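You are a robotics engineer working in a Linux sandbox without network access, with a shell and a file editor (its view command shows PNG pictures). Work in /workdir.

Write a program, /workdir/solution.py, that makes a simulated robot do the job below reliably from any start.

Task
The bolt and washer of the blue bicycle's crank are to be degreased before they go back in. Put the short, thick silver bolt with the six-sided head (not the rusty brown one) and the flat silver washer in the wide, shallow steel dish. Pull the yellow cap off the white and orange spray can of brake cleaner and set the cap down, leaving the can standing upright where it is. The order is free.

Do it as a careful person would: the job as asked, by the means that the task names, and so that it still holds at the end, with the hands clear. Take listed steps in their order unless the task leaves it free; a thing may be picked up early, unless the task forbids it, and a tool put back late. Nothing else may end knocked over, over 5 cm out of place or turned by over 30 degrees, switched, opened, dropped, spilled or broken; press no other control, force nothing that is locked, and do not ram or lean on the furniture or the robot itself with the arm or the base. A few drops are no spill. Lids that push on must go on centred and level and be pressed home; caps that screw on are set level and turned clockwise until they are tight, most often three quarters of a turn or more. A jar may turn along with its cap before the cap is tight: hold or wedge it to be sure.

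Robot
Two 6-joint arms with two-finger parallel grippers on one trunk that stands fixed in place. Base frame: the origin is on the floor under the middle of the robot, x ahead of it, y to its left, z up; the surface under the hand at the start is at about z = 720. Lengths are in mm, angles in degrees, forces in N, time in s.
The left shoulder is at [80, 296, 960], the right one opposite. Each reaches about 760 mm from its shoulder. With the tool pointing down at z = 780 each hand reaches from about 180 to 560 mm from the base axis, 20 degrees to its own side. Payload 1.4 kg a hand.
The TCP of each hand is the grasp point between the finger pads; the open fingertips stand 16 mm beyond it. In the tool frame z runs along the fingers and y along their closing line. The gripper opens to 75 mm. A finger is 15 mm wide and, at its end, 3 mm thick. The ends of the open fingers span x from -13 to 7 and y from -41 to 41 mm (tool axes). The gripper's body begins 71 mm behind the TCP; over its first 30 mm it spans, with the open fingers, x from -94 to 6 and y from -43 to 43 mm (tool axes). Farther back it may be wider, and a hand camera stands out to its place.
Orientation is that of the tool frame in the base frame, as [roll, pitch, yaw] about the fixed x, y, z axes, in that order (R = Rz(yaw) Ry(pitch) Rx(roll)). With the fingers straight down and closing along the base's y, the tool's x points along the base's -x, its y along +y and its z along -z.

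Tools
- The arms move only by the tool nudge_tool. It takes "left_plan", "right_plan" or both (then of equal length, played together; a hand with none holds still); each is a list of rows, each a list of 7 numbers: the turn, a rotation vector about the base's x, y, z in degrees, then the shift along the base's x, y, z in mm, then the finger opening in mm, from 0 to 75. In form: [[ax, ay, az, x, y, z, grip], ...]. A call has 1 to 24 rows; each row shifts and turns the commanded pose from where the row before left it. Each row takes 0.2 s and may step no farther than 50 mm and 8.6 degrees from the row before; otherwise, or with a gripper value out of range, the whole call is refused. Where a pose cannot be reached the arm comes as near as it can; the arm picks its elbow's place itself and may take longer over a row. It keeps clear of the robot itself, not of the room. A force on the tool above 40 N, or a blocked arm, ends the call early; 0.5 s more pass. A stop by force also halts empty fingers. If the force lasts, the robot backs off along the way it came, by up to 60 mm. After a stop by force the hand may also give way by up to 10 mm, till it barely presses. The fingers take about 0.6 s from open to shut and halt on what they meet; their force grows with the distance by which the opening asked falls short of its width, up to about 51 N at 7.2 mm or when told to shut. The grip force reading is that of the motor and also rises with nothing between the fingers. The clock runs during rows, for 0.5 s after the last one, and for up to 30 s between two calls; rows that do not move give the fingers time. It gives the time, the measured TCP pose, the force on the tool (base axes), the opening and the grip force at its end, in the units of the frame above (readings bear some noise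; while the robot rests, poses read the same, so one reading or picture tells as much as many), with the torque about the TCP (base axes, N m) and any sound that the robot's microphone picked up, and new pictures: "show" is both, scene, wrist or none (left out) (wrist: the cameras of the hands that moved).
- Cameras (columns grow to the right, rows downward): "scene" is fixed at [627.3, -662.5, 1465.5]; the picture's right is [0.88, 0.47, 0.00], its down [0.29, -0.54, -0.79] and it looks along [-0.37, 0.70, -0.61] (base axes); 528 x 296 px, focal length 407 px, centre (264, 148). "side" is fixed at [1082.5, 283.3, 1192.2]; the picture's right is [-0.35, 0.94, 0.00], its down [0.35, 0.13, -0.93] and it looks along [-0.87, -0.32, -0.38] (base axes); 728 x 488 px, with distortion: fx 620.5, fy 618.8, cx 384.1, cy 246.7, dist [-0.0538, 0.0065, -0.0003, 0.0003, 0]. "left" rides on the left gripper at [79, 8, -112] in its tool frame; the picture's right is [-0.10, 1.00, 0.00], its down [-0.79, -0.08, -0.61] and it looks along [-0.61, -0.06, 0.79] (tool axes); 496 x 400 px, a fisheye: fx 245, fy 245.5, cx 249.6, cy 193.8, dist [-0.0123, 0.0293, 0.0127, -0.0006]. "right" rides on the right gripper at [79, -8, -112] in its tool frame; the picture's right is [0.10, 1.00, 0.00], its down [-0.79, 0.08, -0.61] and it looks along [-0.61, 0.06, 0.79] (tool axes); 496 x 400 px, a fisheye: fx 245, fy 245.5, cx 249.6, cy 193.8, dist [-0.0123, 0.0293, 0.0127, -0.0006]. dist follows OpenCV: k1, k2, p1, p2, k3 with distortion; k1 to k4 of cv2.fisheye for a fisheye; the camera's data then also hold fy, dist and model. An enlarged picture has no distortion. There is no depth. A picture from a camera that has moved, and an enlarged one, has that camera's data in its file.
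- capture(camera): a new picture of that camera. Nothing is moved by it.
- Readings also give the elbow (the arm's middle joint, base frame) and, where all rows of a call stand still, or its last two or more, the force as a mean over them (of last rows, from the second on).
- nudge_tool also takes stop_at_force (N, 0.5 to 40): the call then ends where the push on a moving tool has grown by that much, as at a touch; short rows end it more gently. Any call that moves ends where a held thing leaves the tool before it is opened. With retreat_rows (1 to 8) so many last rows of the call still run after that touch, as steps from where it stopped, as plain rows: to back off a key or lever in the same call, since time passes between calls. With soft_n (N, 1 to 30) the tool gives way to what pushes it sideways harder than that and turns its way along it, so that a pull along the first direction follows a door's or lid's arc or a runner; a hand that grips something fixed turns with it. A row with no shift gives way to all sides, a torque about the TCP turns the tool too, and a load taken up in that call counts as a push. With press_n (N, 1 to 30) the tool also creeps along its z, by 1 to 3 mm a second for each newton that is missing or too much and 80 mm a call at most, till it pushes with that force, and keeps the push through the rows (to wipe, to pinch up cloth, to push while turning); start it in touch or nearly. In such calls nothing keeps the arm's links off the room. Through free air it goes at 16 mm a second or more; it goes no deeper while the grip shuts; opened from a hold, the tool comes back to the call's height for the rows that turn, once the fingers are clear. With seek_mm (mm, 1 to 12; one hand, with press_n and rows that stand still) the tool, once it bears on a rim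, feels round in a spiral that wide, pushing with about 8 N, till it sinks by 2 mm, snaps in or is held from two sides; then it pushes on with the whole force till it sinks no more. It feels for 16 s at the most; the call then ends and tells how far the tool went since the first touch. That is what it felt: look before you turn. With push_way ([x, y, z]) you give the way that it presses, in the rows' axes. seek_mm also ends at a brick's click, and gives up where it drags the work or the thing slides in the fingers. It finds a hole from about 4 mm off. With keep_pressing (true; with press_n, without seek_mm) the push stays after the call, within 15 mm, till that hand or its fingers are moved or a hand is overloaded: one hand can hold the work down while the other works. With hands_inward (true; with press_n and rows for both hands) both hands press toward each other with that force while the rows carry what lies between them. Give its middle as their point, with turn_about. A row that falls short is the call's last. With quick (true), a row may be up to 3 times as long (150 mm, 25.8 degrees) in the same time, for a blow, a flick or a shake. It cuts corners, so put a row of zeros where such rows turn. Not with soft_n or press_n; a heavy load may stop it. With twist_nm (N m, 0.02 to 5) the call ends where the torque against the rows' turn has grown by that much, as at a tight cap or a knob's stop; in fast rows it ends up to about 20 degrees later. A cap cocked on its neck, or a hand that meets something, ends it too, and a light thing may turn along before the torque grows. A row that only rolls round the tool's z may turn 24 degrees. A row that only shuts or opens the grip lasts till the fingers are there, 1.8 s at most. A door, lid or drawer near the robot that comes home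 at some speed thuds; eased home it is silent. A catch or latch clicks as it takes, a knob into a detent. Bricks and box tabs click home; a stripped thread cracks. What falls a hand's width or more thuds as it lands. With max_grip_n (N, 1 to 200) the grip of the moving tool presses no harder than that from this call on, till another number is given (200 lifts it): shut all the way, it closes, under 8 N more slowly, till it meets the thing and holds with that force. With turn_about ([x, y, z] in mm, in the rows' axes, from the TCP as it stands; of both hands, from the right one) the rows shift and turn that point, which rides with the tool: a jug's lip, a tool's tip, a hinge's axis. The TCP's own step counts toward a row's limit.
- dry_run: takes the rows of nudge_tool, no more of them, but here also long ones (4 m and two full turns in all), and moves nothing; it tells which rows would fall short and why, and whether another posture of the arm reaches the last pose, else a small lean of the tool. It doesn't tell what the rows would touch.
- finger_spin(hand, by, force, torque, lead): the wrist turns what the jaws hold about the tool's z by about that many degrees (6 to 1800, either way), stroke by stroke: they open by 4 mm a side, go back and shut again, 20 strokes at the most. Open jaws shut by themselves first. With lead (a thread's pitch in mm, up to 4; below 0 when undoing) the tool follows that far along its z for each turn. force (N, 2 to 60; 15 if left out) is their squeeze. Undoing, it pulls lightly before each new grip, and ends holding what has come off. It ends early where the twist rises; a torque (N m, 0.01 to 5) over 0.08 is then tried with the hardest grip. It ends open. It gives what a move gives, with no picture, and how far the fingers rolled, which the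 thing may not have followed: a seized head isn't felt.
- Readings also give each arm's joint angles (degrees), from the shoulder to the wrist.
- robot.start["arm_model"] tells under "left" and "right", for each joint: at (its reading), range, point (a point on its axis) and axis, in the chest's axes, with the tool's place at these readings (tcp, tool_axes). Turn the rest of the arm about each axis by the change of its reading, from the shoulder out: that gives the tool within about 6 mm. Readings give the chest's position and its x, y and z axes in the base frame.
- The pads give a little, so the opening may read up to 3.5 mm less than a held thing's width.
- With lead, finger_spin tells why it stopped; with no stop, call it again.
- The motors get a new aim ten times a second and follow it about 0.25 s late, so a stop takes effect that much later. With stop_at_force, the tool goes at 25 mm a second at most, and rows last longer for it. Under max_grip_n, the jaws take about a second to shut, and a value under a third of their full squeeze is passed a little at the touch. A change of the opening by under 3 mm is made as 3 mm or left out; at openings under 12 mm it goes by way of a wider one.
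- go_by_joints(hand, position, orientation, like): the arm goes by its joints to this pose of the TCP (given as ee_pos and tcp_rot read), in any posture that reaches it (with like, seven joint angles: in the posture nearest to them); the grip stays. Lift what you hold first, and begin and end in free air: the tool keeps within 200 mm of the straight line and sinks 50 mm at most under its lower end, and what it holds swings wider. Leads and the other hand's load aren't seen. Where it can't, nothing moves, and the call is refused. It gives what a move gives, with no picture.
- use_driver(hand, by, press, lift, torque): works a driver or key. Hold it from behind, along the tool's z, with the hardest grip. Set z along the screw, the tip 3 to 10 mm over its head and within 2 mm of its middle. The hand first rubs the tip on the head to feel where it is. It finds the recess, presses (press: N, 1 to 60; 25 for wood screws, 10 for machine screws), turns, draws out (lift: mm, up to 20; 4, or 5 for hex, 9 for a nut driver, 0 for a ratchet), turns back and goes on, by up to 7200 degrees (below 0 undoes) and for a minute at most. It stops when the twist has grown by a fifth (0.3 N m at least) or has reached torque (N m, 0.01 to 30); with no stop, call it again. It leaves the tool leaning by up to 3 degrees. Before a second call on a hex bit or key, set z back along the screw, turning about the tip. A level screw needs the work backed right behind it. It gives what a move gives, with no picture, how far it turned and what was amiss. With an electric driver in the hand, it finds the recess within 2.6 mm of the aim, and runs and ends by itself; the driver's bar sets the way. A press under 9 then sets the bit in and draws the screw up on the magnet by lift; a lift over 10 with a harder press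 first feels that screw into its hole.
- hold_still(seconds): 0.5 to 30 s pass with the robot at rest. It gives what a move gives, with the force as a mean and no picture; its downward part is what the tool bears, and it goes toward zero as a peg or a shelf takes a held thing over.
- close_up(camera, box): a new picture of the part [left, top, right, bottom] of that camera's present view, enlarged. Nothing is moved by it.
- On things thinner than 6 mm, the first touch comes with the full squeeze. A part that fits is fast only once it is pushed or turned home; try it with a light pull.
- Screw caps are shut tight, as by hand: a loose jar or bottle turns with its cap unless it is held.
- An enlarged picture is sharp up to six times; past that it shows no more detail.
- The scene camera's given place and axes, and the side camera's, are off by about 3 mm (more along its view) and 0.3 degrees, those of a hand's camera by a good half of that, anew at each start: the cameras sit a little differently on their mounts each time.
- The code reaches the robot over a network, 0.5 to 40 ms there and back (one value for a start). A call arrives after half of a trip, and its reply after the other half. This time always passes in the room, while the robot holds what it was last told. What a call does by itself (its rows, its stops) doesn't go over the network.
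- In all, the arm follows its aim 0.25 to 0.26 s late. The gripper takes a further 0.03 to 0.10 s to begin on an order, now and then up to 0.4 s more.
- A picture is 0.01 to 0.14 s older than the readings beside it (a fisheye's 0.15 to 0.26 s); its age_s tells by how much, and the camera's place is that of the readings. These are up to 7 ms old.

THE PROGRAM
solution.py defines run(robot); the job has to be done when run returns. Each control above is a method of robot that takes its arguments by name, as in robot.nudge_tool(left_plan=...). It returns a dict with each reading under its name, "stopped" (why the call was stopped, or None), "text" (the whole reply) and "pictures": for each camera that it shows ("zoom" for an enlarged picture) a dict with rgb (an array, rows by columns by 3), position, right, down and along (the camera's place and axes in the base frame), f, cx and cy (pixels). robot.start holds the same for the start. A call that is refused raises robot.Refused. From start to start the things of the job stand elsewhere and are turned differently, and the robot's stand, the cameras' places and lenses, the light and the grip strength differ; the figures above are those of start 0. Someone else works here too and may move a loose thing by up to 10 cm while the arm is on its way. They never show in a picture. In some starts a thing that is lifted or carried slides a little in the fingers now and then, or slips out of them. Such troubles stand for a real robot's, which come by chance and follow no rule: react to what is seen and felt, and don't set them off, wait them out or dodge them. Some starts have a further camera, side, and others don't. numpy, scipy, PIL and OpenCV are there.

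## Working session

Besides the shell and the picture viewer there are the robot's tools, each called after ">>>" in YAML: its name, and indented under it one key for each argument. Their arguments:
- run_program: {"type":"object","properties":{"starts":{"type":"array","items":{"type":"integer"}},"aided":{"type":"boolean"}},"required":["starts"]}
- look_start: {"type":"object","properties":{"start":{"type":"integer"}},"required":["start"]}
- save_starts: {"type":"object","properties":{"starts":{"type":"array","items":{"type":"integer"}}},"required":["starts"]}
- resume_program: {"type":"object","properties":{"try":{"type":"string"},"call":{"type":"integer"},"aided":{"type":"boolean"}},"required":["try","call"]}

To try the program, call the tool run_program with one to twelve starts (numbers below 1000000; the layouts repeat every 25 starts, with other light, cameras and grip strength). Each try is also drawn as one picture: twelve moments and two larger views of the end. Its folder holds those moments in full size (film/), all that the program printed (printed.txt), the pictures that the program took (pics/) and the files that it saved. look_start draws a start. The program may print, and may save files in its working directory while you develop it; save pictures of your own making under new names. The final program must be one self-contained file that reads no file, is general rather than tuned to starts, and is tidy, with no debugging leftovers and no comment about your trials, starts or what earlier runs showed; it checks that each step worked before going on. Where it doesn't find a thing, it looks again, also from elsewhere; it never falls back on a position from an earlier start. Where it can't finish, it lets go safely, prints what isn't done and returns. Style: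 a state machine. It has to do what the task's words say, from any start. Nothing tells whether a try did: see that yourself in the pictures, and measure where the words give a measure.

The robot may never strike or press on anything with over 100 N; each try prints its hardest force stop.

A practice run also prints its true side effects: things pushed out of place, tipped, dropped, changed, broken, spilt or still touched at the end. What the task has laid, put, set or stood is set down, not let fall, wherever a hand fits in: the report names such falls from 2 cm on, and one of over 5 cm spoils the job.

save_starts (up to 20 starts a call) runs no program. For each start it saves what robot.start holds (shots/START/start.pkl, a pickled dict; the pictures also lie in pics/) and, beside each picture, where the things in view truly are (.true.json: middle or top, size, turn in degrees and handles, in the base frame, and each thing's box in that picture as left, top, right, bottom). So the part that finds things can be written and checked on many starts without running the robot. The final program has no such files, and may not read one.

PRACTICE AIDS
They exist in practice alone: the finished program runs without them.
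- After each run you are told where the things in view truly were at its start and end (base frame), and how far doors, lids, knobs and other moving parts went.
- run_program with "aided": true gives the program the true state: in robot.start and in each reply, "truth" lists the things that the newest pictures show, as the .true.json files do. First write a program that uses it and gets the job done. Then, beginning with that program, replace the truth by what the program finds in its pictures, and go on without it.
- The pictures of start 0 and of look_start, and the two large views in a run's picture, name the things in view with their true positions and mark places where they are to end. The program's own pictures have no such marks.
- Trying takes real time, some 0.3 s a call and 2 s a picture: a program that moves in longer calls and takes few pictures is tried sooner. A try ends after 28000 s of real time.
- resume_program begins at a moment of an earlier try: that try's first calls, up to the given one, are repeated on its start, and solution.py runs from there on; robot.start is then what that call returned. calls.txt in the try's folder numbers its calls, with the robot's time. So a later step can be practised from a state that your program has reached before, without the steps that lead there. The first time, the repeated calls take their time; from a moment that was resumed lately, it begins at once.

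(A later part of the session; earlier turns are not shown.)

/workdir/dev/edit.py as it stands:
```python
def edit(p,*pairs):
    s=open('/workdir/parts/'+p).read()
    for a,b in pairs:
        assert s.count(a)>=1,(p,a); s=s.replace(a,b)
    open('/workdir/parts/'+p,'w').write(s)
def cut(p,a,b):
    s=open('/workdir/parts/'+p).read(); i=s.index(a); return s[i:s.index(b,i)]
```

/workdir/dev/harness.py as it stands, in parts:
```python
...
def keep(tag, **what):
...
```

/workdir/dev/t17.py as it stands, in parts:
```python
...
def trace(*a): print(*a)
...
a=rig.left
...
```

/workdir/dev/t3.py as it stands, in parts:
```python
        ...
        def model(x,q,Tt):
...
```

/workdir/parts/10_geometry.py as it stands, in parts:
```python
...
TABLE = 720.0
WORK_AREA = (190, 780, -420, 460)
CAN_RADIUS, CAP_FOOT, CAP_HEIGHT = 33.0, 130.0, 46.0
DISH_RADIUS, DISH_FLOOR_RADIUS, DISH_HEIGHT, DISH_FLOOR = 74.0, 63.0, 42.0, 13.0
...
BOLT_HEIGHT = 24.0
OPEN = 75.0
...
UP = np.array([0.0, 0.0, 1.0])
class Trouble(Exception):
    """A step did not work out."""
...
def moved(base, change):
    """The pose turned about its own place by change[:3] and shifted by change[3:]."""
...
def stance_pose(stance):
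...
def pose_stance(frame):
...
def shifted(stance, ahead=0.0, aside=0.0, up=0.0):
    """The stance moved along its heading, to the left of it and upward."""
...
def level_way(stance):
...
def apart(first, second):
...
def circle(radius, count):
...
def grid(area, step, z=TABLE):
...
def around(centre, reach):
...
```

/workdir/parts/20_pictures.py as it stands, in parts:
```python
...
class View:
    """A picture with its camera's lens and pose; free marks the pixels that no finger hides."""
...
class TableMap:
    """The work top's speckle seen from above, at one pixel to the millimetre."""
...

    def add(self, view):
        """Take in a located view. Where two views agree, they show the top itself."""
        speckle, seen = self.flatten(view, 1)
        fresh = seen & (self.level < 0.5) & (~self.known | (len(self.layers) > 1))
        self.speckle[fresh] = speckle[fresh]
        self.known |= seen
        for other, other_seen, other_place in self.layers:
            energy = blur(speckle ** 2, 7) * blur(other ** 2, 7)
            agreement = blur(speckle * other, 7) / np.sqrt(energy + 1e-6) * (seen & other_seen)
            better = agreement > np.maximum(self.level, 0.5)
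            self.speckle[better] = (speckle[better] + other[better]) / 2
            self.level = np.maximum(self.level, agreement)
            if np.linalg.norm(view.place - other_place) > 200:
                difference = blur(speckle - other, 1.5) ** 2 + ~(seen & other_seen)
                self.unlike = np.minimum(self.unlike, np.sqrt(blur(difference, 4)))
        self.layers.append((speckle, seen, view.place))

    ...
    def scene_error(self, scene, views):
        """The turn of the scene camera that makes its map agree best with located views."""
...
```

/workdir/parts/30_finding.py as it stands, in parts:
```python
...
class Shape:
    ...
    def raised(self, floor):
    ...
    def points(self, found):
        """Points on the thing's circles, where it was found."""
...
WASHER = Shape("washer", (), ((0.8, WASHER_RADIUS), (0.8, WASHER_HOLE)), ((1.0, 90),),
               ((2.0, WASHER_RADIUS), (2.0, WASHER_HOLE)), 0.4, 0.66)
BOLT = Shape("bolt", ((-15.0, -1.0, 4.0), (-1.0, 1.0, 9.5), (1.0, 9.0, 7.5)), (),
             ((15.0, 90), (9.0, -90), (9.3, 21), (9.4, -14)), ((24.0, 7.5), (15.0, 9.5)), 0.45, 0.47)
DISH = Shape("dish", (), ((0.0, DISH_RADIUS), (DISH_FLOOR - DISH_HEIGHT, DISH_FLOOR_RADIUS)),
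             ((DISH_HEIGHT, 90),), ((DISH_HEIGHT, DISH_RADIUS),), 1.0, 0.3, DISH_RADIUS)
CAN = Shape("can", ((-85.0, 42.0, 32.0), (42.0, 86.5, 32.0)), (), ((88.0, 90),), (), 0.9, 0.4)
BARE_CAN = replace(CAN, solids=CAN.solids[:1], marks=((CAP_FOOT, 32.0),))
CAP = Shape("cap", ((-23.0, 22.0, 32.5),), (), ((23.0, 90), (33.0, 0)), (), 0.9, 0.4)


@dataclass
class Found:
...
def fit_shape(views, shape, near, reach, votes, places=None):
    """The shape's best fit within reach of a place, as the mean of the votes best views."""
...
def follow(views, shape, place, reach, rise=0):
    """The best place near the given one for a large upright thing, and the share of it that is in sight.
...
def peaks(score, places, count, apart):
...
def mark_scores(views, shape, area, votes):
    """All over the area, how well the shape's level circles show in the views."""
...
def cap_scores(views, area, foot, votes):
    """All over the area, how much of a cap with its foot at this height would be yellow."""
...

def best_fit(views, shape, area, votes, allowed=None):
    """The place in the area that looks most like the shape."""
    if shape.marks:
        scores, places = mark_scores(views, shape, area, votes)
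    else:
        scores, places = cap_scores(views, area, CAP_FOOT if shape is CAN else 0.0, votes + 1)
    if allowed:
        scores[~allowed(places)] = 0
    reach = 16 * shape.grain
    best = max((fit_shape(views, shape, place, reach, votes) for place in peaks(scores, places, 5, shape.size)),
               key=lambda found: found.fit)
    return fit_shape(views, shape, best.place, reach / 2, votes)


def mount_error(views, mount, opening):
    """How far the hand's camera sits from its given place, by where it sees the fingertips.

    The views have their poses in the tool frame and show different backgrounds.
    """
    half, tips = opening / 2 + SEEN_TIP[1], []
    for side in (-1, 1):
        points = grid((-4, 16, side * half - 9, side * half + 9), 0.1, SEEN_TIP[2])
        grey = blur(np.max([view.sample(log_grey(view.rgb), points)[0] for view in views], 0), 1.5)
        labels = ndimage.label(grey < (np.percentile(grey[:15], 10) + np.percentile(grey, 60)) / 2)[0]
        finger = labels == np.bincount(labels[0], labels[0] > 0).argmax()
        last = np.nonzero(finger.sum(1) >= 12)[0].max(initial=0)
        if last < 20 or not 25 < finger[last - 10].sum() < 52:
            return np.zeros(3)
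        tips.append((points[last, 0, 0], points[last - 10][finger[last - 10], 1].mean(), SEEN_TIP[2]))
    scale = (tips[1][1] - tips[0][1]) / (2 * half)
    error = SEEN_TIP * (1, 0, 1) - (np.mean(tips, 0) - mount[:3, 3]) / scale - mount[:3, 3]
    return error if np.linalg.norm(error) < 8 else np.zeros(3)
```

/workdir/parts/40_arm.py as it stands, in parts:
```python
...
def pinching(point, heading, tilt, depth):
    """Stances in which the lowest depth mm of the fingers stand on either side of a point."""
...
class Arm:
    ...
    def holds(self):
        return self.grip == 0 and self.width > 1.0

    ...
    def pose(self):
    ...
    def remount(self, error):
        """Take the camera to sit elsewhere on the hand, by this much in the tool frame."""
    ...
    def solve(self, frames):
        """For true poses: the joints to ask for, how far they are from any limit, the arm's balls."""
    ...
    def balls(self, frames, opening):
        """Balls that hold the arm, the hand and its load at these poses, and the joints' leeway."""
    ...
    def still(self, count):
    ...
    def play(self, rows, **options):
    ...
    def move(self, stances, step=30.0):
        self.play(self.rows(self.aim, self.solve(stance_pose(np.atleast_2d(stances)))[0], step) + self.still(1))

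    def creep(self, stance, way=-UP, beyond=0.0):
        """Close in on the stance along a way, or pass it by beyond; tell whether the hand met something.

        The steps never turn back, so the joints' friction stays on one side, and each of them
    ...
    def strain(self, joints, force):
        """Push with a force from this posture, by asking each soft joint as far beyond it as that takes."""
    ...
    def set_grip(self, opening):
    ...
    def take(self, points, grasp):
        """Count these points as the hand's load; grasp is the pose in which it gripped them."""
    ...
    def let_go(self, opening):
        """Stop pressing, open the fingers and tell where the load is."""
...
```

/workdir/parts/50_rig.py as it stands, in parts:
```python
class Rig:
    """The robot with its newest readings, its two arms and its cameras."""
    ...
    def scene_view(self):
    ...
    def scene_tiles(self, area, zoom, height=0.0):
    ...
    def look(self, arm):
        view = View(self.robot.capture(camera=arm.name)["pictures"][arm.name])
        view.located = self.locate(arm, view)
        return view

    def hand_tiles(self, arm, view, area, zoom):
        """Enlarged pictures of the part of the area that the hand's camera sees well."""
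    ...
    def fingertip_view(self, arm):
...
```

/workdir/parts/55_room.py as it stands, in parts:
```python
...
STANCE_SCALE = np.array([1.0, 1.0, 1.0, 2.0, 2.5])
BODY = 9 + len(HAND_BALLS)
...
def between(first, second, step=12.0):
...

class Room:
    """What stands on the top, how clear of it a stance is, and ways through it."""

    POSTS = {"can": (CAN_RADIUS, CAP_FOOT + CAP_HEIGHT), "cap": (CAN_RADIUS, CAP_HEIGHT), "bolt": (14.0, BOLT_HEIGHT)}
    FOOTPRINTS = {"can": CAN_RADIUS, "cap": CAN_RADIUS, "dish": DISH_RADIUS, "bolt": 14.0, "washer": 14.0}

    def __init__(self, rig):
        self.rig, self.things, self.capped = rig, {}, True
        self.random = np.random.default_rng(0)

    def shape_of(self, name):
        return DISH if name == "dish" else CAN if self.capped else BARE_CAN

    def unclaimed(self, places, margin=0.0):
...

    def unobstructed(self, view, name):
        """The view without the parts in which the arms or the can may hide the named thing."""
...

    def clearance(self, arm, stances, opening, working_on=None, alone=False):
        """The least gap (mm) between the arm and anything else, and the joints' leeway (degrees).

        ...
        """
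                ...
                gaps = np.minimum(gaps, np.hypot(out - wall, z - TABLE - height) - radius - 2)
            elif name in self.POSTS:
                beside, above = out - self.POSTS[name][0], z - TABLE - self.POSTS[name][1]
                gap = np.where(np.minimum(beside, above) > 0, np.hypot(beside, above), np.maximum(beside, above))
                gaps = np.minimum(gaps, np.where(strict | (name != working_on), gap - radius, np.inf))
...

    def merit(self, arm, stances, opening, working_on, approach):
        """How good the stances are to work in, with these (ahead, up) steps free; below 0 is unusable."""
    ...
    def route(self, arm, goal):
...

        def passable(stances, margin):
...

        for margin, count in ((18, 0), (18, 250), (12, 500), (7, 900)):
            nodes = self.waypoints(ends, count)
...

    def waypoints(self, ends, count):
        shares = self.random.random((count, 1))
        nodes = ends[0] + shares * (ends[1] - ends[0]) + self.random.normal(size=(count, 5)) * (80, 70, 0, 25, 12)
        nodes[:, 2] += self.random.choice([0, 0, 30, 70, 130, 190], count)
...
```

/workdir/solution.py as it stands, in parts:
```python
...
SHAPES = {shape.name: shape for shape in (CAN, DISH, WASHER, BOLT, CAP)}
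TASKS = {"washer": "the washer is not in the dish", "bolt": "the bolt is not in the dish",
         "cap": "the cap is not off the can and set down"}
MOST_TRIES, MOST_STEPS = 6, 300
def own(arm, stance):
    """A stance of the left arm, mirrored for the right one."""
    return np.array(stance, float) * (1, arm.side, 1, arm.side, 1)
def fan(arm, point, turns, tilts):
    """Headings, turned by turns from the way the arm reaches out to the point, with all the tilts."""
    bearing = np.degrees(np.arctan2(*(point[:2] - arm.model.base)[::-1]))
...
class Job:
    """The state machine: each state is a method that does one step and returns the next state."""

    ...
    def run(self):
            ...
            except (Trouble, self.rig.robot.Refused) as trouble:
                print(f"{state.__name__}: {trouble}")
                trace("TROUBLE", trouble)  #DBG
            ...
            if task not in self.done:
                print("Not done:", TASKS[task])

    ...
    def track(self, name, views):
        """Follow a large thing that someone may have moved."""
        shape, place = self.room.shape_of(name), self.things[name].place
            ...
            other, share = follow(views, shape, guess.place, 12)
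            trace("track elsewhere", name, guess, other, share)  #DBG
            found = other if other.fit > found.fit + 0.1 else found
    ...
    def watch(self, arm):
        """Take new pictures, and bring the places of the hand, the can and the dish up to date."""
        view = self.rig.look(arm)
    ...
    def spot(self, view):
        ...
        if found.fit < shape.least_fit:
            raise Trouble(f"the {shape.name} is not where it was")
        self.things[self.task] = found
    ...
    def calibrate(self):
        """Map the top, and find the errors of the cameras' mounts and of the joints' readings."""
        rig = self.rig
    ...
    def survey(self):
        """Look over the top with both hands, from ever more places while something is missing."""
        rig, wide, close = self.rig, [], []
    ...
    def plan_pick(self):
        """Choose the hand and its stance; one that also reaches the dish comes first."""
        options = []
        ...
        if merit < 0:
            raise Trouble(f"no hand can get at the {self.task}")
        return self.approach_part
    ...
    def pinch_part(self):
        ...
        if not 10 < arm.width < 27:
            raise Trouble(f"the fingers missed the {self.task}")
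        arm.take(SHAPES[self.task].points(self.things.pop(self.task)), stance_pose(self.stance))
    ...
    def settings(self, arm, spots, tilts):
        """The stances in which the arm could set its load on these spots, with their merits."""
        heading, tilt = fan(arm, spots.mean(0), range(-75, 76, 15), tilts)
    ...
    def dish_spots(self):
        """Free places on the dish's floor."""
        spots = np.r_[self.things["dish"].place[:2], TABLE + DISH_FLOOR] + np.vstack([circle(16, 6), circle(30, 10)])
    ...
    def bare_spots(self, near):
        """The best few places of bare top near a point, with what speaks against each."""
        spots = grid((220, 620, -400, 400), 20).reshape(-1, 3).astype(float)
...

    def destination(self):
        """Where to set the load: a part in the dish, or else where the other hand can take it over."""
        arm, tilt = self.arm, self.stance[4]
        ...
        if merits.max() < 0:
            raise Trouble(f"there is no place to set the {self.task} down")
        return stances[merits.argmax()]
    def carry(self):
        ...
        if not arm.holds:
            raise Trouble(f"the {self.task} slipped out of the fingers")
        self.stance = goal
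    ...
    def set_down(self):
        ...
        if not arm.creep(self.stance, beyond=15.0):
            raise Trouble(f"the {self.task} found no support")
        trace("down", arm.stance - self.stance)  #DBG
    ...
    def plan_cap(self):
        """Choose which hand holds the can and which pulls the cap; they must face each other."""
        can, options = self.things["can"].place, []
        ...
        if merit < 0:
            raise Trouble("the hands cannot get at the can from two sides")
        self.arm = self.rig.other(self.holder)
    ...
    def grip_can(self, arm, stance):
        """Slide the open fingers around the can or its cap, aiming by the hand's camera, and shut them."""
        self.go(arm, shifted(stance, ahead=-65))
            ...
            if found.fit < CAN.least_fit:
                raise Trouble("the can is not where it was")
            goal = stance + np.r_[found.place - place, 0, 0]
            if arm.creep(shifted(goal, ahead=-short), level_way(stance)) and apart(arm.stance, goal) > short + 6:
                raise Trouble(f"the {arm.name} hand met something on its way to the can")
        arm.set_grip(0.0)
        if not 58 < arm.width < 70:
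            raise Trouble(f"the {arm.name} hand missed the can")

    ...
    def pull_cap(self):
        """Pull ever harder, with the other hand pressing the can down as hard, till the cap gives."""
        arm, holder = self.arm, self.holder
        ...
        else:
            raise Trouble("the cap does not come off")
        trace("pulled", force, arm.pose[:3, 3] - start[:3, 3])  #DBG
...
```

```bash
cd /workdir && cat > /tmp/e.py <<'E'
exec(open('dev/edit.py').read())
# ---- route planner
old=cut('55_room.py','        for margin, count in ((18, 0)','    def waypoints')
edit('55_room.py',(old,'''        for margin, count in ((18, 0), (18, 500), (12, 900), (7, 1500)):
            nodes = self.waypoints(ends, count)
            nodes = np.vstack([ends, nodes[passable(nodes, margin)]]) if count else ends
            heights = np.maximum(nodes[:, 2] - ends[:, 2].max(), 0) * bool(len(arm.load))
            path = cheapest_path(nodes, 1 + heights / 20, lambda *leg: passable(between(*leg), margin).all())
            if path:
                trace("route", arm.name, margin, count, np.round(path).tolist())  #DBG
                return np.vstack([between(*leg, 24.0) for leg in itertools.pairwise(path)])
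        raise Trouble(f"the {arm.name} hand has no clear way")

'''),
('(80, 70, 0, 25, 12)','(110, 70, 0, 20, 10)'),
('''class Room:
''','''def cheapest_path(nodes, prices, passable):
    """A way from the first stance to the second through the others, or None."""
    lengths = cdist(nodes * STANCE_SCALE, nodes * STANCE_SCALE)
    near = lengths <= np.sort(lengths, 1)[:, min(14, len(nodes) - 1), None]
    costs, checked = np.where(near | near.T, (lengths + 1) * (prices[:, None] + prices), np.inf), set()
    for _ in range(300):
        totals, before = dijkstra(costs, indices=0, return_predecessors=True)
        if np.isinf(totals[1]):
            break
        path = [1]
        while path[0]:
            path.insert(0, before[path[0]])
        legs = set(itertools.pairwise(path)) - checked
        blocked = [leg for leg in legs if not passable(*nodes[list(leg)])]
        checked |= legs.difference(blocked)
        for leg in blocked:
            costs[leg] = costs[leg[::-1]] = np.inf
        if not blocked:
            return straightened(list(nodes[path]), passable)
    return None


def straightened(path, passable):
    for last in range(len(path) - 1, 1, -1):
        if passable(path[0], path[last]):
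            return path[:1] + straightened(path[last:], passable)
    return path[:1] + straightened(path[1:], passable) if len(path) > 1 else path


class Room:
'''),
('''    POSTS = {"can": (CAN_RADIUS, CAP_FOOT + CAP_HEIGHT), "cap": (CAN_RADIUS, CAP_HEIGHT), "bolt": (14.0, BOLT_HEIGHT)}
    FOOTPRINTS = {"can": CAN_RADIUS, "cap": CAN_RADIUS, "dish": DISH_RADIUS, "bolt": 14.0, "washer": 14.0}
''','''    RADII = {"can": CAN_RADIUS, "cap": 40.0, "dish": DISH_RADIUS, "bolt": 14.0, "washer": 14.0}
    HEIGHTS = {"can": CAP_FOOT + CAP_HEIGHT, "cap": 2 * CAN_RADIUS, "bolt": BOLT_HEIGHT}
'''),
('''            elif name in self.POSTS:
                beside, above = out - self.POSTS[name][0], z - TABLE - self.POSTS[name][1]
''','''            elif name in self.HEIGHTS:
                beside, above = out - self.RADII[name], z - TABLE - self.HEIGHTS[name] - self.floor(thing.place)
'''),
(cut('55_room.py','    def shape_of','    def unobstructed'),'''    def floor(self, place):
        """How far above the top a thing rests at this place."""
        in_dish = "dish" in self.things and apart(place, self.things["dish"].place) < DISH_FLOOR_RADIUS
        return DISH_FLOOR if in_dish else 0.0

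    def shape_of(self, name, place):
        if name == "can":
            return CAN if self.capped else BARE_CAN
        return DISH if name == "dish" else LOOSE[name].raised(self.floor(place))

    def shift(self, name, found):
        """Note a thing's new place; the dish takes along what lies in it."""
        for other, thing in self.things.items():
            if name == "dish" and other in LOOSE and self.floor(thing.place):
                self.things[other] = replace(thing, place=thing.place + found.place - self.things[name].place)
        self.things[name] = found

    def unclaimed(self, places, margin=0.0, but=None):
        """Which of the places lie by that margin away from the known things."""
        free = np.ones(places.shape[:-1], bool)
        for name, thing in self.things.items():
            if name != but:
                free &= apart(places, thing.place) > self.RADII[name] + margin
        return free

'''))
# ---- finding
edit('30_finding.py',
('''((23.0, 90), (33.0, 0)), (), 0.9, 0.4)
''','''((23.0, 90), (33.0, 0)), (), 0.9, 0.4)
LOOSE = {shape.name: shape for shape in (WASHER, BOLT, CAP)}
'''),
(cut('30_finding.py','def best_fit','def mount_error'),'''def likely_places(views, shape, area, votes, allowed=None):
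    """The few places in the area that look most like the shape."""
    if shape.marks:
        scores, places = mark_scores(views, shape, area, votes)
    else:
        scores, places = cap_scores(views, area, CAP_FOOT if shape is CAN else 0.0, votes + 1)
    if allowed:
        scores[~allowed(places)] = 0
    return peaks(scores, places, 5, shape.size)


def best_fit(views, shape_at, places, votes):
    """The best fit near one of the places; shape_at tells which shape to expect at a place."""
    def fit(place, grains):
        shape = shape_at(place)
        return fit_shape(views, shape, place, grains * shape.grain, votes)

    return fit(max((fit(place, 16) for place in places), key=lambda found: found.fit).place, 8)


'''))
edit('20_pictures.py',('''    def add(self, view):''','''    def renew(self):
        """Forget where the top was bare, since things may have moved."""
        del self.layers[1:]
        self.unlike[:] = 1

    def add(self, view):'''))
edit('50_rig.py',('''        view = View(self.robot.capture(camera=arm.name)["pictures"][arm.name])
''','''        self.state.update(self.robot.capture(camera=arm.name))
        view = View(self.state["pictures"][arm.name])
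'''))
edit('40_arm.py',('''self.solve(stance_pose(np.atleast_2d(stances)))[0], step) + self.still(1))
''','''self.solve(stance_pose(np.atleast_2d(stances)))[0], step) + self.still(1))
        if np.linalg.norm((self.aim - self.modelled)[:3, 3]) > 30:
            self.aim = self.modelled
            raise Trouble(f"the {self.name} hand fell short of its place")
'''),
('''        return self.grip == 0 and self.width > 1.0''','''        return len(self.load) > 0 and self.width > 4.0'''))
E
python3 /tmp/e.py && cat > parts/60_job.py <<'E'
# ---------------------------------------------------------------------------------- the job

LOOKOUTS = ((300, 300, 965, 0, 10), (330, 150, 965, -20, 15), (450, 220, 965, -10, 30))
FURTHER_LOOKOUTS = ((540, 170, 965, -60, 40), (400, 380, 965, 15, 20), (250, 170, 965, -40, 0))
REST = (290, 400, 985, 0, 5)
CRUISE = TABLE + 225
STRAY = 130.0
OPENINGS = {"washer": 38.0, "bolt": 38.0, "cap": OPEN}
WIDTHS = {"washer": (10, 27), "bolt": (10, 27), "cap": (55, 70)}
HOLD_HEIGHT, HOLD_TILT, HOLD_BACK, PULL_HEIGHT = 100.0, 78.0, 7.0, 146.0
TASKS = {"washer": "the washer is not in the dish", "bolt": "the bolt is not in the dish",
         "cap": "the cap is not off the can and set down"}
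MOST_TRIES, MOST_STEPS = 7, 250


def own(arm, stance):
    """A stance of the left arm, mirrored for the right one."""
    return np.array(stance, float) * (1, arm.side, 1, arm.side, 1)


def fan(arm, point, turns, tilts):
    """Headings, turned by turns from the way the arm reaches out to the point, with all the tilts."""
    bearing = np.degrees(np.arctan2(*(point[:2] - arm.model.base)[::-1]))
    return (values.ravel() for values in np.meshgrid(bearing + np.asarray(turns, float), np.asarray(tilts, float)))


class Job:
    """The state machine: each state is a method that does one step and returns the next state."""

    def __init__(self, robot):
        self.rig = Rig(robot)
        self.room = Room(self.rig)
        self.things, self.last_seen = self.room.things, {}
        self.done, self.tries = set(), dict.fromkeys(TASKS, 0)
        self.task, self.arm, self.holder = "washer", self.rig.left, self.rig.right
        self.stance = self.hold = None

    def run(self):
        state = self.calibrate
        for step in range(MOST_STEPS + 3):
            trace("STATE", state.__name__)  #DBG
            try:
                state = (state if step < MOST_STEPS else self.finish)()
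            except (Trouble, self.rig.robot.Refused) as trouble:
                print(f"{state.__name__}: {trouble}")
                trace("TROUBLE", trouble)  #DBG
                state = self.recover
            if state is None:
                break
        for task in TASKS:
            if task not in self.done:
                print("Not done:", TASKS[task])

    # ------------------------------------------------------------------ going and looking

    def go(self, arm, stance):
        """Take the hand to the stance; down among the things it keeps an eye on them on its way."""
        route = self.room.route(arm, stance)
        while len(route) > 7 and route[4:, 2].min() < CRUISE - 20:
            arm.move(route[:5])
            route = route[5:]
            if arm.stance[2] < CRUISE + 20:
                self.watch(arm)
                if self.room.clearance(arm, route, arm.width)[0].min() < 5:
                    raise Trouble(f"the way of the {arm.name} hand is no longer clear")
        arm.move(route)

    def rest(self, arm):
        if np.linalg.norm(arm.stance[:3] - own(arm, REST)[:3]) > 30:
            self.go(arm, own(arm, REST))

    def go_above(self, arm, stance, back=0.0):
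        """Go as near as the arm gets to a place over the stance that is higher than all things."""
        above = shifted((*stance[:2], CRUISE, stance[3], min(stance[4], 50)), ahead=-back)
        options = np.vstack([above, between(above, own(arm, REST))])
        gaps, leeway = self.room.clearance(arm, options, arm.width)
        self.go(arm, options[np.argmax((gaps > 18) & (leeway > 8))])

    def track(self, name, views):
        """Follow a large thing that someone may have moved."""
        place = self.things[name].place
        shape, views = self.room.shape_of(name, place), [self.room.unobstructed(view, name) for view in views]
        found, share = follow(views, shape, place, 12)
        trace("track", name, found, share)  #DBG
        if found.fit < shape.least_fit and share > 0.5:
            guess = best_fit(views, lambda _: shape, likely_places(views, shape, around(place, STRAY), 1), 1)
            other, share = follow(views, shape, guess.place, 12)
            trace("track elsewhere", name, guess, other, share)  #DBG
            found = other if other.fit > found.fit + 0.1 else found
        if found.fit >= shape.least_fit:
            self.room.shift(name, found)

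    def watch(self, arm):
        """Take new pictures, and bring the places of the hand, the can and the dish up to date."""
        view = self.rig.look(arm)
        views = [view] * view.located + [self.rig.scene_view()]
        for name in ("can", "dish"):
            if name in self.things:
                self.track(name, views)
        keep("watch", views=views, things=dict(self.things), poses=[(a.pose, a.width) for a in self.rig.arms], capped=self.room.capped)  #DBG
        return view

    def sight(self, view, reach):
        """Find the task's thing within reach of its known place, in a view of the working hand."""
        place = self.things[self.task].place
        shape = self.room.shape_of(self.task, place)
        views = [view] if self.task == "cap" else self.rig.hand_tiles(self.arm, view, around(place, 0.65 * reach), 3)
        found = fit_shape(views, shape, place, reach, 1)
        trace("sight", shape.name, found, found.place - place, len(views))  #DBG
        keep("sight", views=views, found=found, name=shape.name)  #DBG
        if found.fit < shape.least_fit:
            raise Trouble(f"the {shape.name} is not where it was")
        self.things[self.task] = found
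        return found

    def aim(self, view):
        """Aim the stance at the task's thing; tell whether that still lies as it was planned."""
        before, found = self.things[self.task], self.sight(view, 14)
        self.stance[:3] += found.place - before.place
        return np.linalg.norm(found.place - before.place) < 12 and abs(found.axis @ before.axis) > 0.9

    def forget(self, name):
        if name in self.things:
            self.last_seen[name] = self.things.pop(name).place

    def missing(self):
        wanted = ["can", "dish"] + [task for task in TASKS if task not in self.done and self.tries[task] < MOST_TRIES]
        return [name for name in wanted if name not in self.things and (name != "cap" or not self.room.capped)]

    def find(self, name, views, reach):
        """The named thing's best fit, anywhere on the top or tumbled within reach of its last place."""
        def shape_at(place):
            return self.room.shape_of(name, place)

        places = likely_places(views, shape_at(np.zeros(3)), WORK_AREA, 3, self.room.unclaimed)
        if name in LOOSE and name in self.last_seen:
            near = grid(around(self.last_seen[name], reach), 24).reshape(-1, 3)
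            near = near[(self.rig.map.roughness(near, 14) > 0.3) & self.room.unclaimed(near, but="dish")]
            fits = [fit_shape(views, shape_at(place), place, 13, 1) for place in near]
            places += [found.place for found in sorted(fits, key=lambda found: -found.fit)[:8]]
        return best_fit(views, shape_at, places, 3)

    def seek(self, wide, close, reach):
        """Search the pictures for the things whose places are not known."""
        for name in ("can", "dish", *TASKS):
            if name in self.missing():
                if name == "can" and name in self.last_seen:
                    self.room.capped = shows_cap(wide, self.last_seen[name], STRAY)
                found = self.find(name, close if name in ("washer", "bolt") else wide, reach)
                trace("seek", name, found, self.room.capped)  #DBG
                if found.fit >= self.room.shape_of(name, found.place).least_fit:
                    self.things[name] = found
                    if name in ("washer", "bolt") and self.room.floor(found.place):
                        self.done.add(name)

    # ------------------------------------------------------------------ states: getting to know the room

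    def calibrate(self):
        """Map the top, and find the errors of the cameras' mounts and of the joints' readings."""
        rig = self.rig
        tiles = rig.scene_tiles(WORK_AREA, 3)
        rig.map = TableMap(tiles)
        for arm in rig.arms:
            self.go(arm, own(arm, LOOKOUTS[0]))
        views = [view for view in map(rig.look, rig.arms) if view.located]
        if views:
            rig.scene_error = rig.map.scene_error(rig.scene, views)
            for tile in tiles:
                tile.pose = moved(tile.pose, rig.scene_error)
            rig.map = TableMap(tiles)
        for arm in rig.arms:
            arm.sightings.clear()
        tips = {arm: [] for arm in rig.arms}
        for stance, arm in itertools.product(LOOKOUTS, rig.arms):
            self.go(arm, own(arm, stance))
            view = rig.look(arm)
            tips[arm].append(rig.fingertip_view(arm))
            if view.located:
                rig.map.add(view)
        for arm in rig.arms:
            trace("mount", arm.name, mount_error(tips[arm], arm.mount, arm.width))  #DBG
            arm.remount(mount_error(tips[arm], arm.mount, arm.width))
        return self.survey

    def survey(self):
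        """Look over the top with both hands, from ever more places while something is missing."""
        rig, wide, close = self.rig, [], []
        rig.map.renew()
        for further, stance in enumerate(LOOKOUTS[::-1] + FURTHER_LOOKOUTS, 1 - len(LOOKOUTS)):
            for arm in rig.arms:
                self.go(arm, own(arm, stance))
                view = self.watch(arm)
                if view.located:
                    rig.map.add(view)
                    wide.append(view)
                    close += rig.hand_tiles(arm, view, WORK_AREA, 3)
            if further >= 0 and close:
                if self.last_seen: keep("survey", wide=wide, close=close, unlike=rig.map.unlike.astype(np.float16), last=dict(self.last_seen), known=dict(self.things))  #DBG
                self.seek(wide + [rig.scene_view()], close, STRAY + 60 * further)
                if not self.missing():
                    break
        for task in TASKS:
            if self.lacks(task):
                self.tries[task] += 3
        return self.choose

    def lacks(self, task):
        """Whether the place of something that the task needs is not known."""
        needed = {task, "dish"} if task != "cap" else {"can"} if self.room.capped else {"cap"}
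        return task not in self.done and not needed <= set(self.things)

    def choose(self):
        waiting = [task for task in TASKS if task not in self.done and self.tries[task] < MOST_TRIES]
        if not waiting:
            return self.finish
        self.task = next((task for task in waiting if not self.lacks(task)), None)
        if self.task is None:
            self.task = waiting[0]
            return self.survey
        self.tries[self.task] += 1
        return self.plan_cap if self.task == "cap" and self.room.capped else self.plan_pick

    # ------------------------------------------------------------------ states: picking a thing up

    def pinches(self, arm):
        """The stances in which the arm could pinch the task's thing, with their merits."""
        thing = self.things[self.task]
        heading, tilt = fan(arm, thing.place, range(-90, 91, 10), range(0, 51, 5))
        if self.task == "bolt":
            above, depth = (2.0, 7.0) if thing.axis[2] > 0.9 else (-7.0, 9.0)
        else:
            above, depth = (-1.0, 2.0) if self.task == "washer" else (-12.0, 20.0)
        stances = pinching(thing.place + above * UP, heading, tilt, depth)
        merits = self.room.merit(arm, stances, OPENINGS[self.task], self.task, [(0, 32), (0, 100)])
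        across = np.sin(np.radians(heading)) * thing.axis[0] - np.cos(np.radians(heading)) * thing.axis[1]
        return stances, merits - 250 * np.maximum(abs(across) - 0.1, 0) - 0.012 * (tilt - 10) ** 2

    def plan_pick(self):
        """Choose the hand and its stance; one that also reaches the dish comes first."""
        options = []
        for arm in self.rig.arms:
            stances, merits = self.pinches(arm)
            if self.task != "cap":
                ends, end_merits = self.settings(arm, self.dish_spots(), range(0, 51, 5))
                change = abs(stances[:, 4, None] - ends[:, 4])
                merits += np.where(change <= 25, end_merits - 0.5 * change, -np.inf).max(1).clip(min=100)
            options.append((merits.max(), arm, stances[merits.argmax()]))
            trace("option", arm.name, float(merits.max()), stances[merits.argmax()])  #DBG
        merit, self.arm, self.stance = max(options, key=lambda option: option[0])
        if np.isinf(merit):
            raise Trouble(f"no hand can get at the {self.task}")
        return self.approach

    def still_clear(self, arm, stance, opening, working_on):
        return self.room.clearance(arm, stance, opening, working_on, alone=True)[0][0] > 2

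    def approach(self):
        arm = self.arm
        self.rest(self.rig.other(arm))
        arm.set_grip(OPENINGS[self.task])
        if arm.stance[2] > CRUISE - 50 or apart(arm.stance, self.stance) > 80:
            self.go_above(arm, self.stance)
            self.watch(arm)
        for height in (100, 60 if self.task == "cap" else 32):
            if not self.still_clear(arm, self.stance, arm.grip, self.task):
                return self.plan_pick
            self.go(arm, shifted(self.stance, up=height))
            if not self.aim(self.watch(arm)):
                return self.plan_pick
        return self.pinch

    def pinch(self):
        arm = self.arm
        arm.creep(shifted(self.stance, up=45 if self.task == "cap" else 14))
        if not self.aim(self.rig.look(arm)):
            return self.plan_pick
        arm.creep(self.stance, beyond=8.0 if self.task == "washer" else 0.0)
        trace("down", arm.stance - self.stance)  #DBG
        arm.set_grip(0.0)
        least, most = WIDTHS[self.task]
        if not least < arm.width < most:
            raise Trouble(f"the fingers missed the {self.task}")
        arm.take(LOOSE[self.task].points(self.things.pop(self.task)), stance_pose(self.stance))
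        arm.move(shifted(self.stance, up=36), 8.0)
        return self.carry

    # ------------------------------------------------------------------ states: carrying and setting down

    def settings(self, arm, spots, tilts):
        """The stances in which the arm could set its load on these spots, with their merits."""
        heading, tilt = fan(arm, spots.mean(0), range(-75, 76, 15), tilts)
        stances = np.vstack([pinching(spot, heading, tilt, 4.0) for spot in spots])
        lowest = arm.balls(stance_pose(stances), arm.width)[0][:, BODY:, 2].min(1)
        stances[:, 2] += np.repeat(spots[:, 2], len(tilt)) - lowest
        return stances, self.room.merit(arm, stances, OPENINGS[self.task], self.task, [(0, 25), (0, 55)])

    def dish_spots(self):
        """Free places on the dish's floor."""
        spots = np.r_[self.things["dish"].place[:2], TABLE + DISH_FLOOR] + np.vstack([circle(16, 6), circle(30, 10)])
        return spots[self.room.unclaimed(spots, 16, but="dish")]

    def bare_spots(self, near):
        """The best few places of bare top near a point, with what speaks against each."""
        spots = grid((220, 620, -400, 400), 20).reshape(-1, 3).astype(float)
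        spots = spots[self.room.unclaimed(spots, 65)]
        roughness = self.rig.map.roughness(spots, 48 if self.task == "cap" else 36)
        costs = 600 * np.maximum(roughness - 0.16, 0) + 0.08 * apart(spots, near)
        best = np.argsort(costs)[:40]
        return spots[best], costs[best] - costs.min()

    def destination(self):
        """Where to set the load: a part in the dish, or else where the other hand can take it over."""
        arm, tilt = self.arm, self.stance[4]
        tilts = [value for value in tilt + np.arange(-35, 26, 5) if 0 <= value <= 60]
        if self.task != "cap":
            stances, merits = self.settings(arm, self.dish_spots(), [value for value in tilts if value >= tilt - 25])
            merits -= 0.5 * abs(stances[:, 4] - tilt) + 0.3 * apart(stances, self.things["dish"].place)
            if np.isfinite(merits.max()):
                return stances[merits.argmax()]
        spots, costs = self.bare_spots(arm.stance if self.task == "cap" else np.array([340.0, -20.0 * arm.side]))
        stances, merits = self.settings(arm, spots, tilts)
        merits -= 1.5 * abs(stances[:, 4] - tilt) + np.repeat(costs, len(stances) // len(spots))
        if np.isinf(merits.max()):
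            raise Trouble(f"there is no place to set the {self.task} down")
        return stances[merits.argmax()]

    def carry(self):
        arm = self.arm
        self.watch(arm)
        goal, before = self.destination(), dict(self.things)
        trace("destination", goal)  #DBG
        self.go(arm, shifted(goal, up=45))
        self.watch(arm)
        if not arm.holds:
            raise Trouble(f"the {self.task} slipped out of the fingers")
        if any(apart(thing.place, before[name].place) > 12 for name, thing in self.things.items()):
            return self.carry
        self.stance = goal
        return self.set_down

    def set_down(self):
        arm = self.arm
        if not arm.creep(self.stance, beyond=15.0):
            raise Trouble(f"the {self.task} found no support")
        trace("down", arm.stance - self.stance)  #DBG
        self.things[self.task] = Found(arm.let_go(OPENINGS[self.task]), UP, 0.0)
        arm.move(shifted(arm.stance, up=75 if self.task == "cap" else 60), 10.0)
        return self.check

    def check(self):
        """See that the thing lies where it was set."""
        place = self.sight(self.watch(self.arm), 22).place
        if self.task == "cap":
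            return self.check_can
        if self.room.floor(place):
            self.done.add(self.task)
        return self.choose

    # ------------------------------------------------------------------ states: the cap

    def plan_cap(self):
        """Choose which hand holds the can and which pulls the cap; they must face each other."""
        can, options = self.things["can"].place, []
        angles = np.arange(40.0, 141.0, 4.0)
        for holder in self.rig.arms:
            puller = self.rig.other(holder)
            holds = np.array([(*can[:2], TABLE + HOLD_HEIGHT, -holder.side * angle, HOLD_TILT) for angle in angles])
            holds = shifted(holds, ahead=-HOLD_BACK)
            hold_merits = self.room.merit(holder, holds, OPEN, "can", [(-35, 0), (-65, 0)])
            angle, tilt = (values.ravel() for values in np.meshgrid(angles, np.arange(35.0, 86.0, 5.0)))
            pulls = pinching(np.r_[can[:2], TABLE + PULL_HEIGHT], -puller.side * angle, tilt, 16.0)
            pull_merits = self.room.merit(puller, pulls, OPEN, "can", [(-35, 0), (-65, 0), (0, 55), (-65, 55)])
            skew = abs(angles[:, None] + angle - 180)
            merits = hold_merits[:, None] + pull_merits - 0.3 * abs(tilt - 50) - 0.08 * skew ** 2
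            hold, pull = np.unravel_index(merits.argmax(), merits.shape)
            options.append((merits.max(), holder, holds[hold], pulls[pull]))
            trace("option", holder.name, float(merits.max()), holds[hold], pulls[pull])  #DBG
        merit, self.holder, self.hold, self.stance = max(options, key=lambda option: option[0])
        if merit < 0:
            raise Trouble("the hands cannot get at the can from two sides")
        self.arm = self.rig.other(self.holder)
        return self.approach_can

    def approach_can(self):
        before = self.things["can"].place
        for arm, stance in ((self.holder, self.hold), (self.arm, self.stance)):
            self.go_above(arm, stance, back=90)
            arm.set_grip(OPEN)
            self.watch(arm)
        clear = self.still_clear(self.holder, shifted(self.hold, ahead=-65), OPEN, "can")
        if not clear or apart(self.things["can"].place, before) > 8:
            return self.plan_cap
        for stance in (self.hold, self.stance):
            stance[:3] += self.things["can"].place - before
        return self.hold_can

    def grip_can(self, arm, stance):
        """Slide the open fingers around the can or its cap, aiming by the hand's camera, and shut them."""
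        place = self.things["can"].place
        self.go(arm, shifted(stance, ahead=-65))
        for short in (38, 0):
            view = self.rig.look(arm)
            found, _ = follow([view], CAN, place, 12, 0 if view.located else 10)
            trace("aim", arm.name, view.located, found, found.place - place)  #DBG
            keep("aim", views=[view], found=found)  #DBG
            if found.fit < CAN.least_fit:
                raise Trouble("the can is not where it was")
            goal = stance + np.r_[found.place - place, 0, 0]
            if arm.creep(shifted(goal, ahead=-short), level_way(stance)) and apart(arm.stance, goal) > short + 6:
                raise Trouble(f"the {arm.name} hand met something on its way to the can")
        arm.set_grip(0.0)
        if not 58 < arm.width < 70:
            raise Trouble(f"the {arm.name} hand missed the can")
        self.things["can"] = replace(found, place=np.r_[found.place[:2], place[2]])
        return self.things["can"].place - place

    def hold_can(self):
        self.stance[:3] += self.grip_can(self.holder, self.hold)
        return self.grip_cap

    def grip_cap(self):
        self.grip_can(self.arm, self.stance)
        return self.pull_cap

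    def pull_cap(self):
        """Pull ever harder, with the other hand pressing the can down as hard, till the cap gives."""
        arm, holder = self.arm, self.holder
        joints, holding, start = arm.joints, holder.joints, arm.pose
        for force in np.arange(3.0, 31.0, 1.5):
            holder.strain(holding, -(force + 1) * UP)
            arm.strain(joints, force * UP)
            if arm.pose[2, 3] > start[2, 3] + 8 + 0.4 * force:
                break
        else:
            raise Trouble("the cap does not come off")
        trace("pulled", force, arm.pose[:3, 3] - start[:3, 3])  #DBG
        cap = Found(np.r_[self.things["can"].place[:2], TABLE + CAP_FOOT + CAP_HEIGHT / 2], UP, 1.0)
        arm.take(CAP.points(cap), start)
        self.room.capped = False
        lifted = shifted(pose_stance(start), up=55)
        arm.move([lifted, shifted(lifted, ahead=-65)], 10.0)
        if not arm.holds:
            raise Trouble("the cap slipped out of the fingers")
        return self.release_can

    def release_can(self):
        self.withdraw(self.holder)
        self.rest(self.holder)
        return self.carry

    def check_can(self):
        """See that the can stands there without its cap."""
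        self.go_above(self.arm, self.arm.stance, back=60)
        views = [self.watch(self.arm), self.rig.scene_view()]
        place = self.things["can"].place
        found, share = follow([self.room.unobstructed(view, "can") for view in views], BARE_CAN, place, 12)
        trace("check can", found, share)  #DBG
        if found.fit < BARE_CAN.least_fit or shows_cap(views, place, 8):
            raise Trouble("the can is not seen standing without its cap")
        self.done.add("cap")
        return self.choose

    # ------------------------------------------------------------------ states: trouble and the end

    def withdraw(self, arm):
        """Open the hand and take it back the way it came."""
        at_can = "can" in self.things and apart(arm.stance, self.things["can"].place) < 55
        arm.let_go(OPEN if at_can or arm.width > 45 else OPENINGS["bolt"])
        if arm.stance[2] < (CRUISE - 30 if at_can else TABLE + 70):
            arm.move(shifted(arm.stance, ahead=-65) if at_can else shifted(arm.stance, up=50), 8.0)

    def recover(self):
        """Free the hands, or carry on with what one still holds; then look anew for what is in doubt."""
        arm = self.arm
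        arm.play(arm.still(4))
        self.withdraw(self.rig.other(arm))
        if arm.holds:
            self.tries[self.task] += 1
            self.rest(self.rig.other(arm))
            return self.carry if self.tries[self.task] < MOST_TRIES else self.put_down
        if len(arm.load):
            self.last_seen[self.task] = arm.pose[:3, 3]
        self.withdraw(arm)
        for each in (arm, self.rig.other(arm)):
            self.watch(each)
            self.rest(each)
        self.forget(self.task)
        if self.task == "cap":
            self.forget("can")
        return self.survey if self.rig.left.sightings or self.rig.right.sightings else self.calibrate

    def put_down(self):
        """Set the load on whatever is below it."""
        arm = self.arm
        arm.creep(np.r_[arm.stance[:2], TABLE, arm.stance[3:]])
        self.withdraw(arm)
        return self.choose

    def finish(self):
        if self.arm.holds:
            return self.put_down
        for arm in self.rig.arms:
            self.rest(arm)
        return None


def run(robot):
    Job(robot).run()
E
python3 - <<'E'
exec(open('/workdir/dev/edit.py').read())
edit('30_finding.py',('def likely_places','''def shows_cap(views, place, reach):
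    """Whether the views show the cap on top of a can within reach of the place."""
    return bool(cap_scores(views, around(place, reach), CAP_FOOT, min(len(views), 3))[0].max() > 0.5)


def likely_places'''))
E
dev/build.sh; python3 dev/t17.py
```

```text
1648 solution.py
[[-148.  173.]
 [ -88.  118.]
 [   2.  175.]
 [ -88.   88.]
 [   2.  178.]
 [-118.  118.]]
(array([13.56, 50.  ]), array([36.15, 69.29]))
route left 18 500 [[424.0, -75.0, 776.0, -46.0, 25.0], [357.0, 22.0, 810.0, -16.0, 23.0], [316.0, 65.0, 789.0, -33.0, 15.0], [295.0, 156.0, 800.0, -46.0, 23.0], [402.0, 251.0, 841.0, -8.0, 26.0], [488.0, 264.0, 812.0, -5.0, 25.0]]
0.7532625198364258
route left 18 500 [[424.0, -75.0, 776.0, -46.0, 25.0], [326.0, 25.0, 790.0, -45.0, 24.0], [317.0, 101.0, 785.0, -60.0, 38.0], [333.0, 271.0, 805.0, -31.0, 32.0], [428.0, 270.0, 837.0, -5.0, 25.0], [488.0, 264.0, 812.0, -5.0, 25.0]]
0.41364336013793945
route left 18 500 [[424.0, -75.0, 776.0, -46.0, 25.0], [339.0, 20.0, 810.0, -31.0, 24.0], [329.0, 86.0, 813.0, -13.0, 36.0], [403.0, 197.0, 830.0, -17.0, 41.0], [488.0, 264.0, 812.0, -5.0, 25.0]]
0.3734626770019531
route left 18 500 [[424.0, -75.0, 776.0, -46.0, 25.0], [382.0, -32.0, 801.0, -46.0, 25.0], [342.0, 79.0, 790.0, -62.0, 27.0], [296.0, 126.0, 798.0, -25.0, 23.0], [377.0, 243.0, 836.0, -27.0, 23.0], [488.0, 264.0, 812.0, -5.0, 25.0]]
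0.5738422870635986
route left 18 500 [[424.0, -75.0, 776.0, -46.0, 25.0], [318.0, 55.0, 796.0, -30.0, 38.0], [334.0, 194.0, 808.0, -18.0, 23.0], [428.0, 270.0, 837.0, -5.0, 25.0], [488.0, 264.0, 812.0, -5.0, 25.0]]
0.44066858291625977
```

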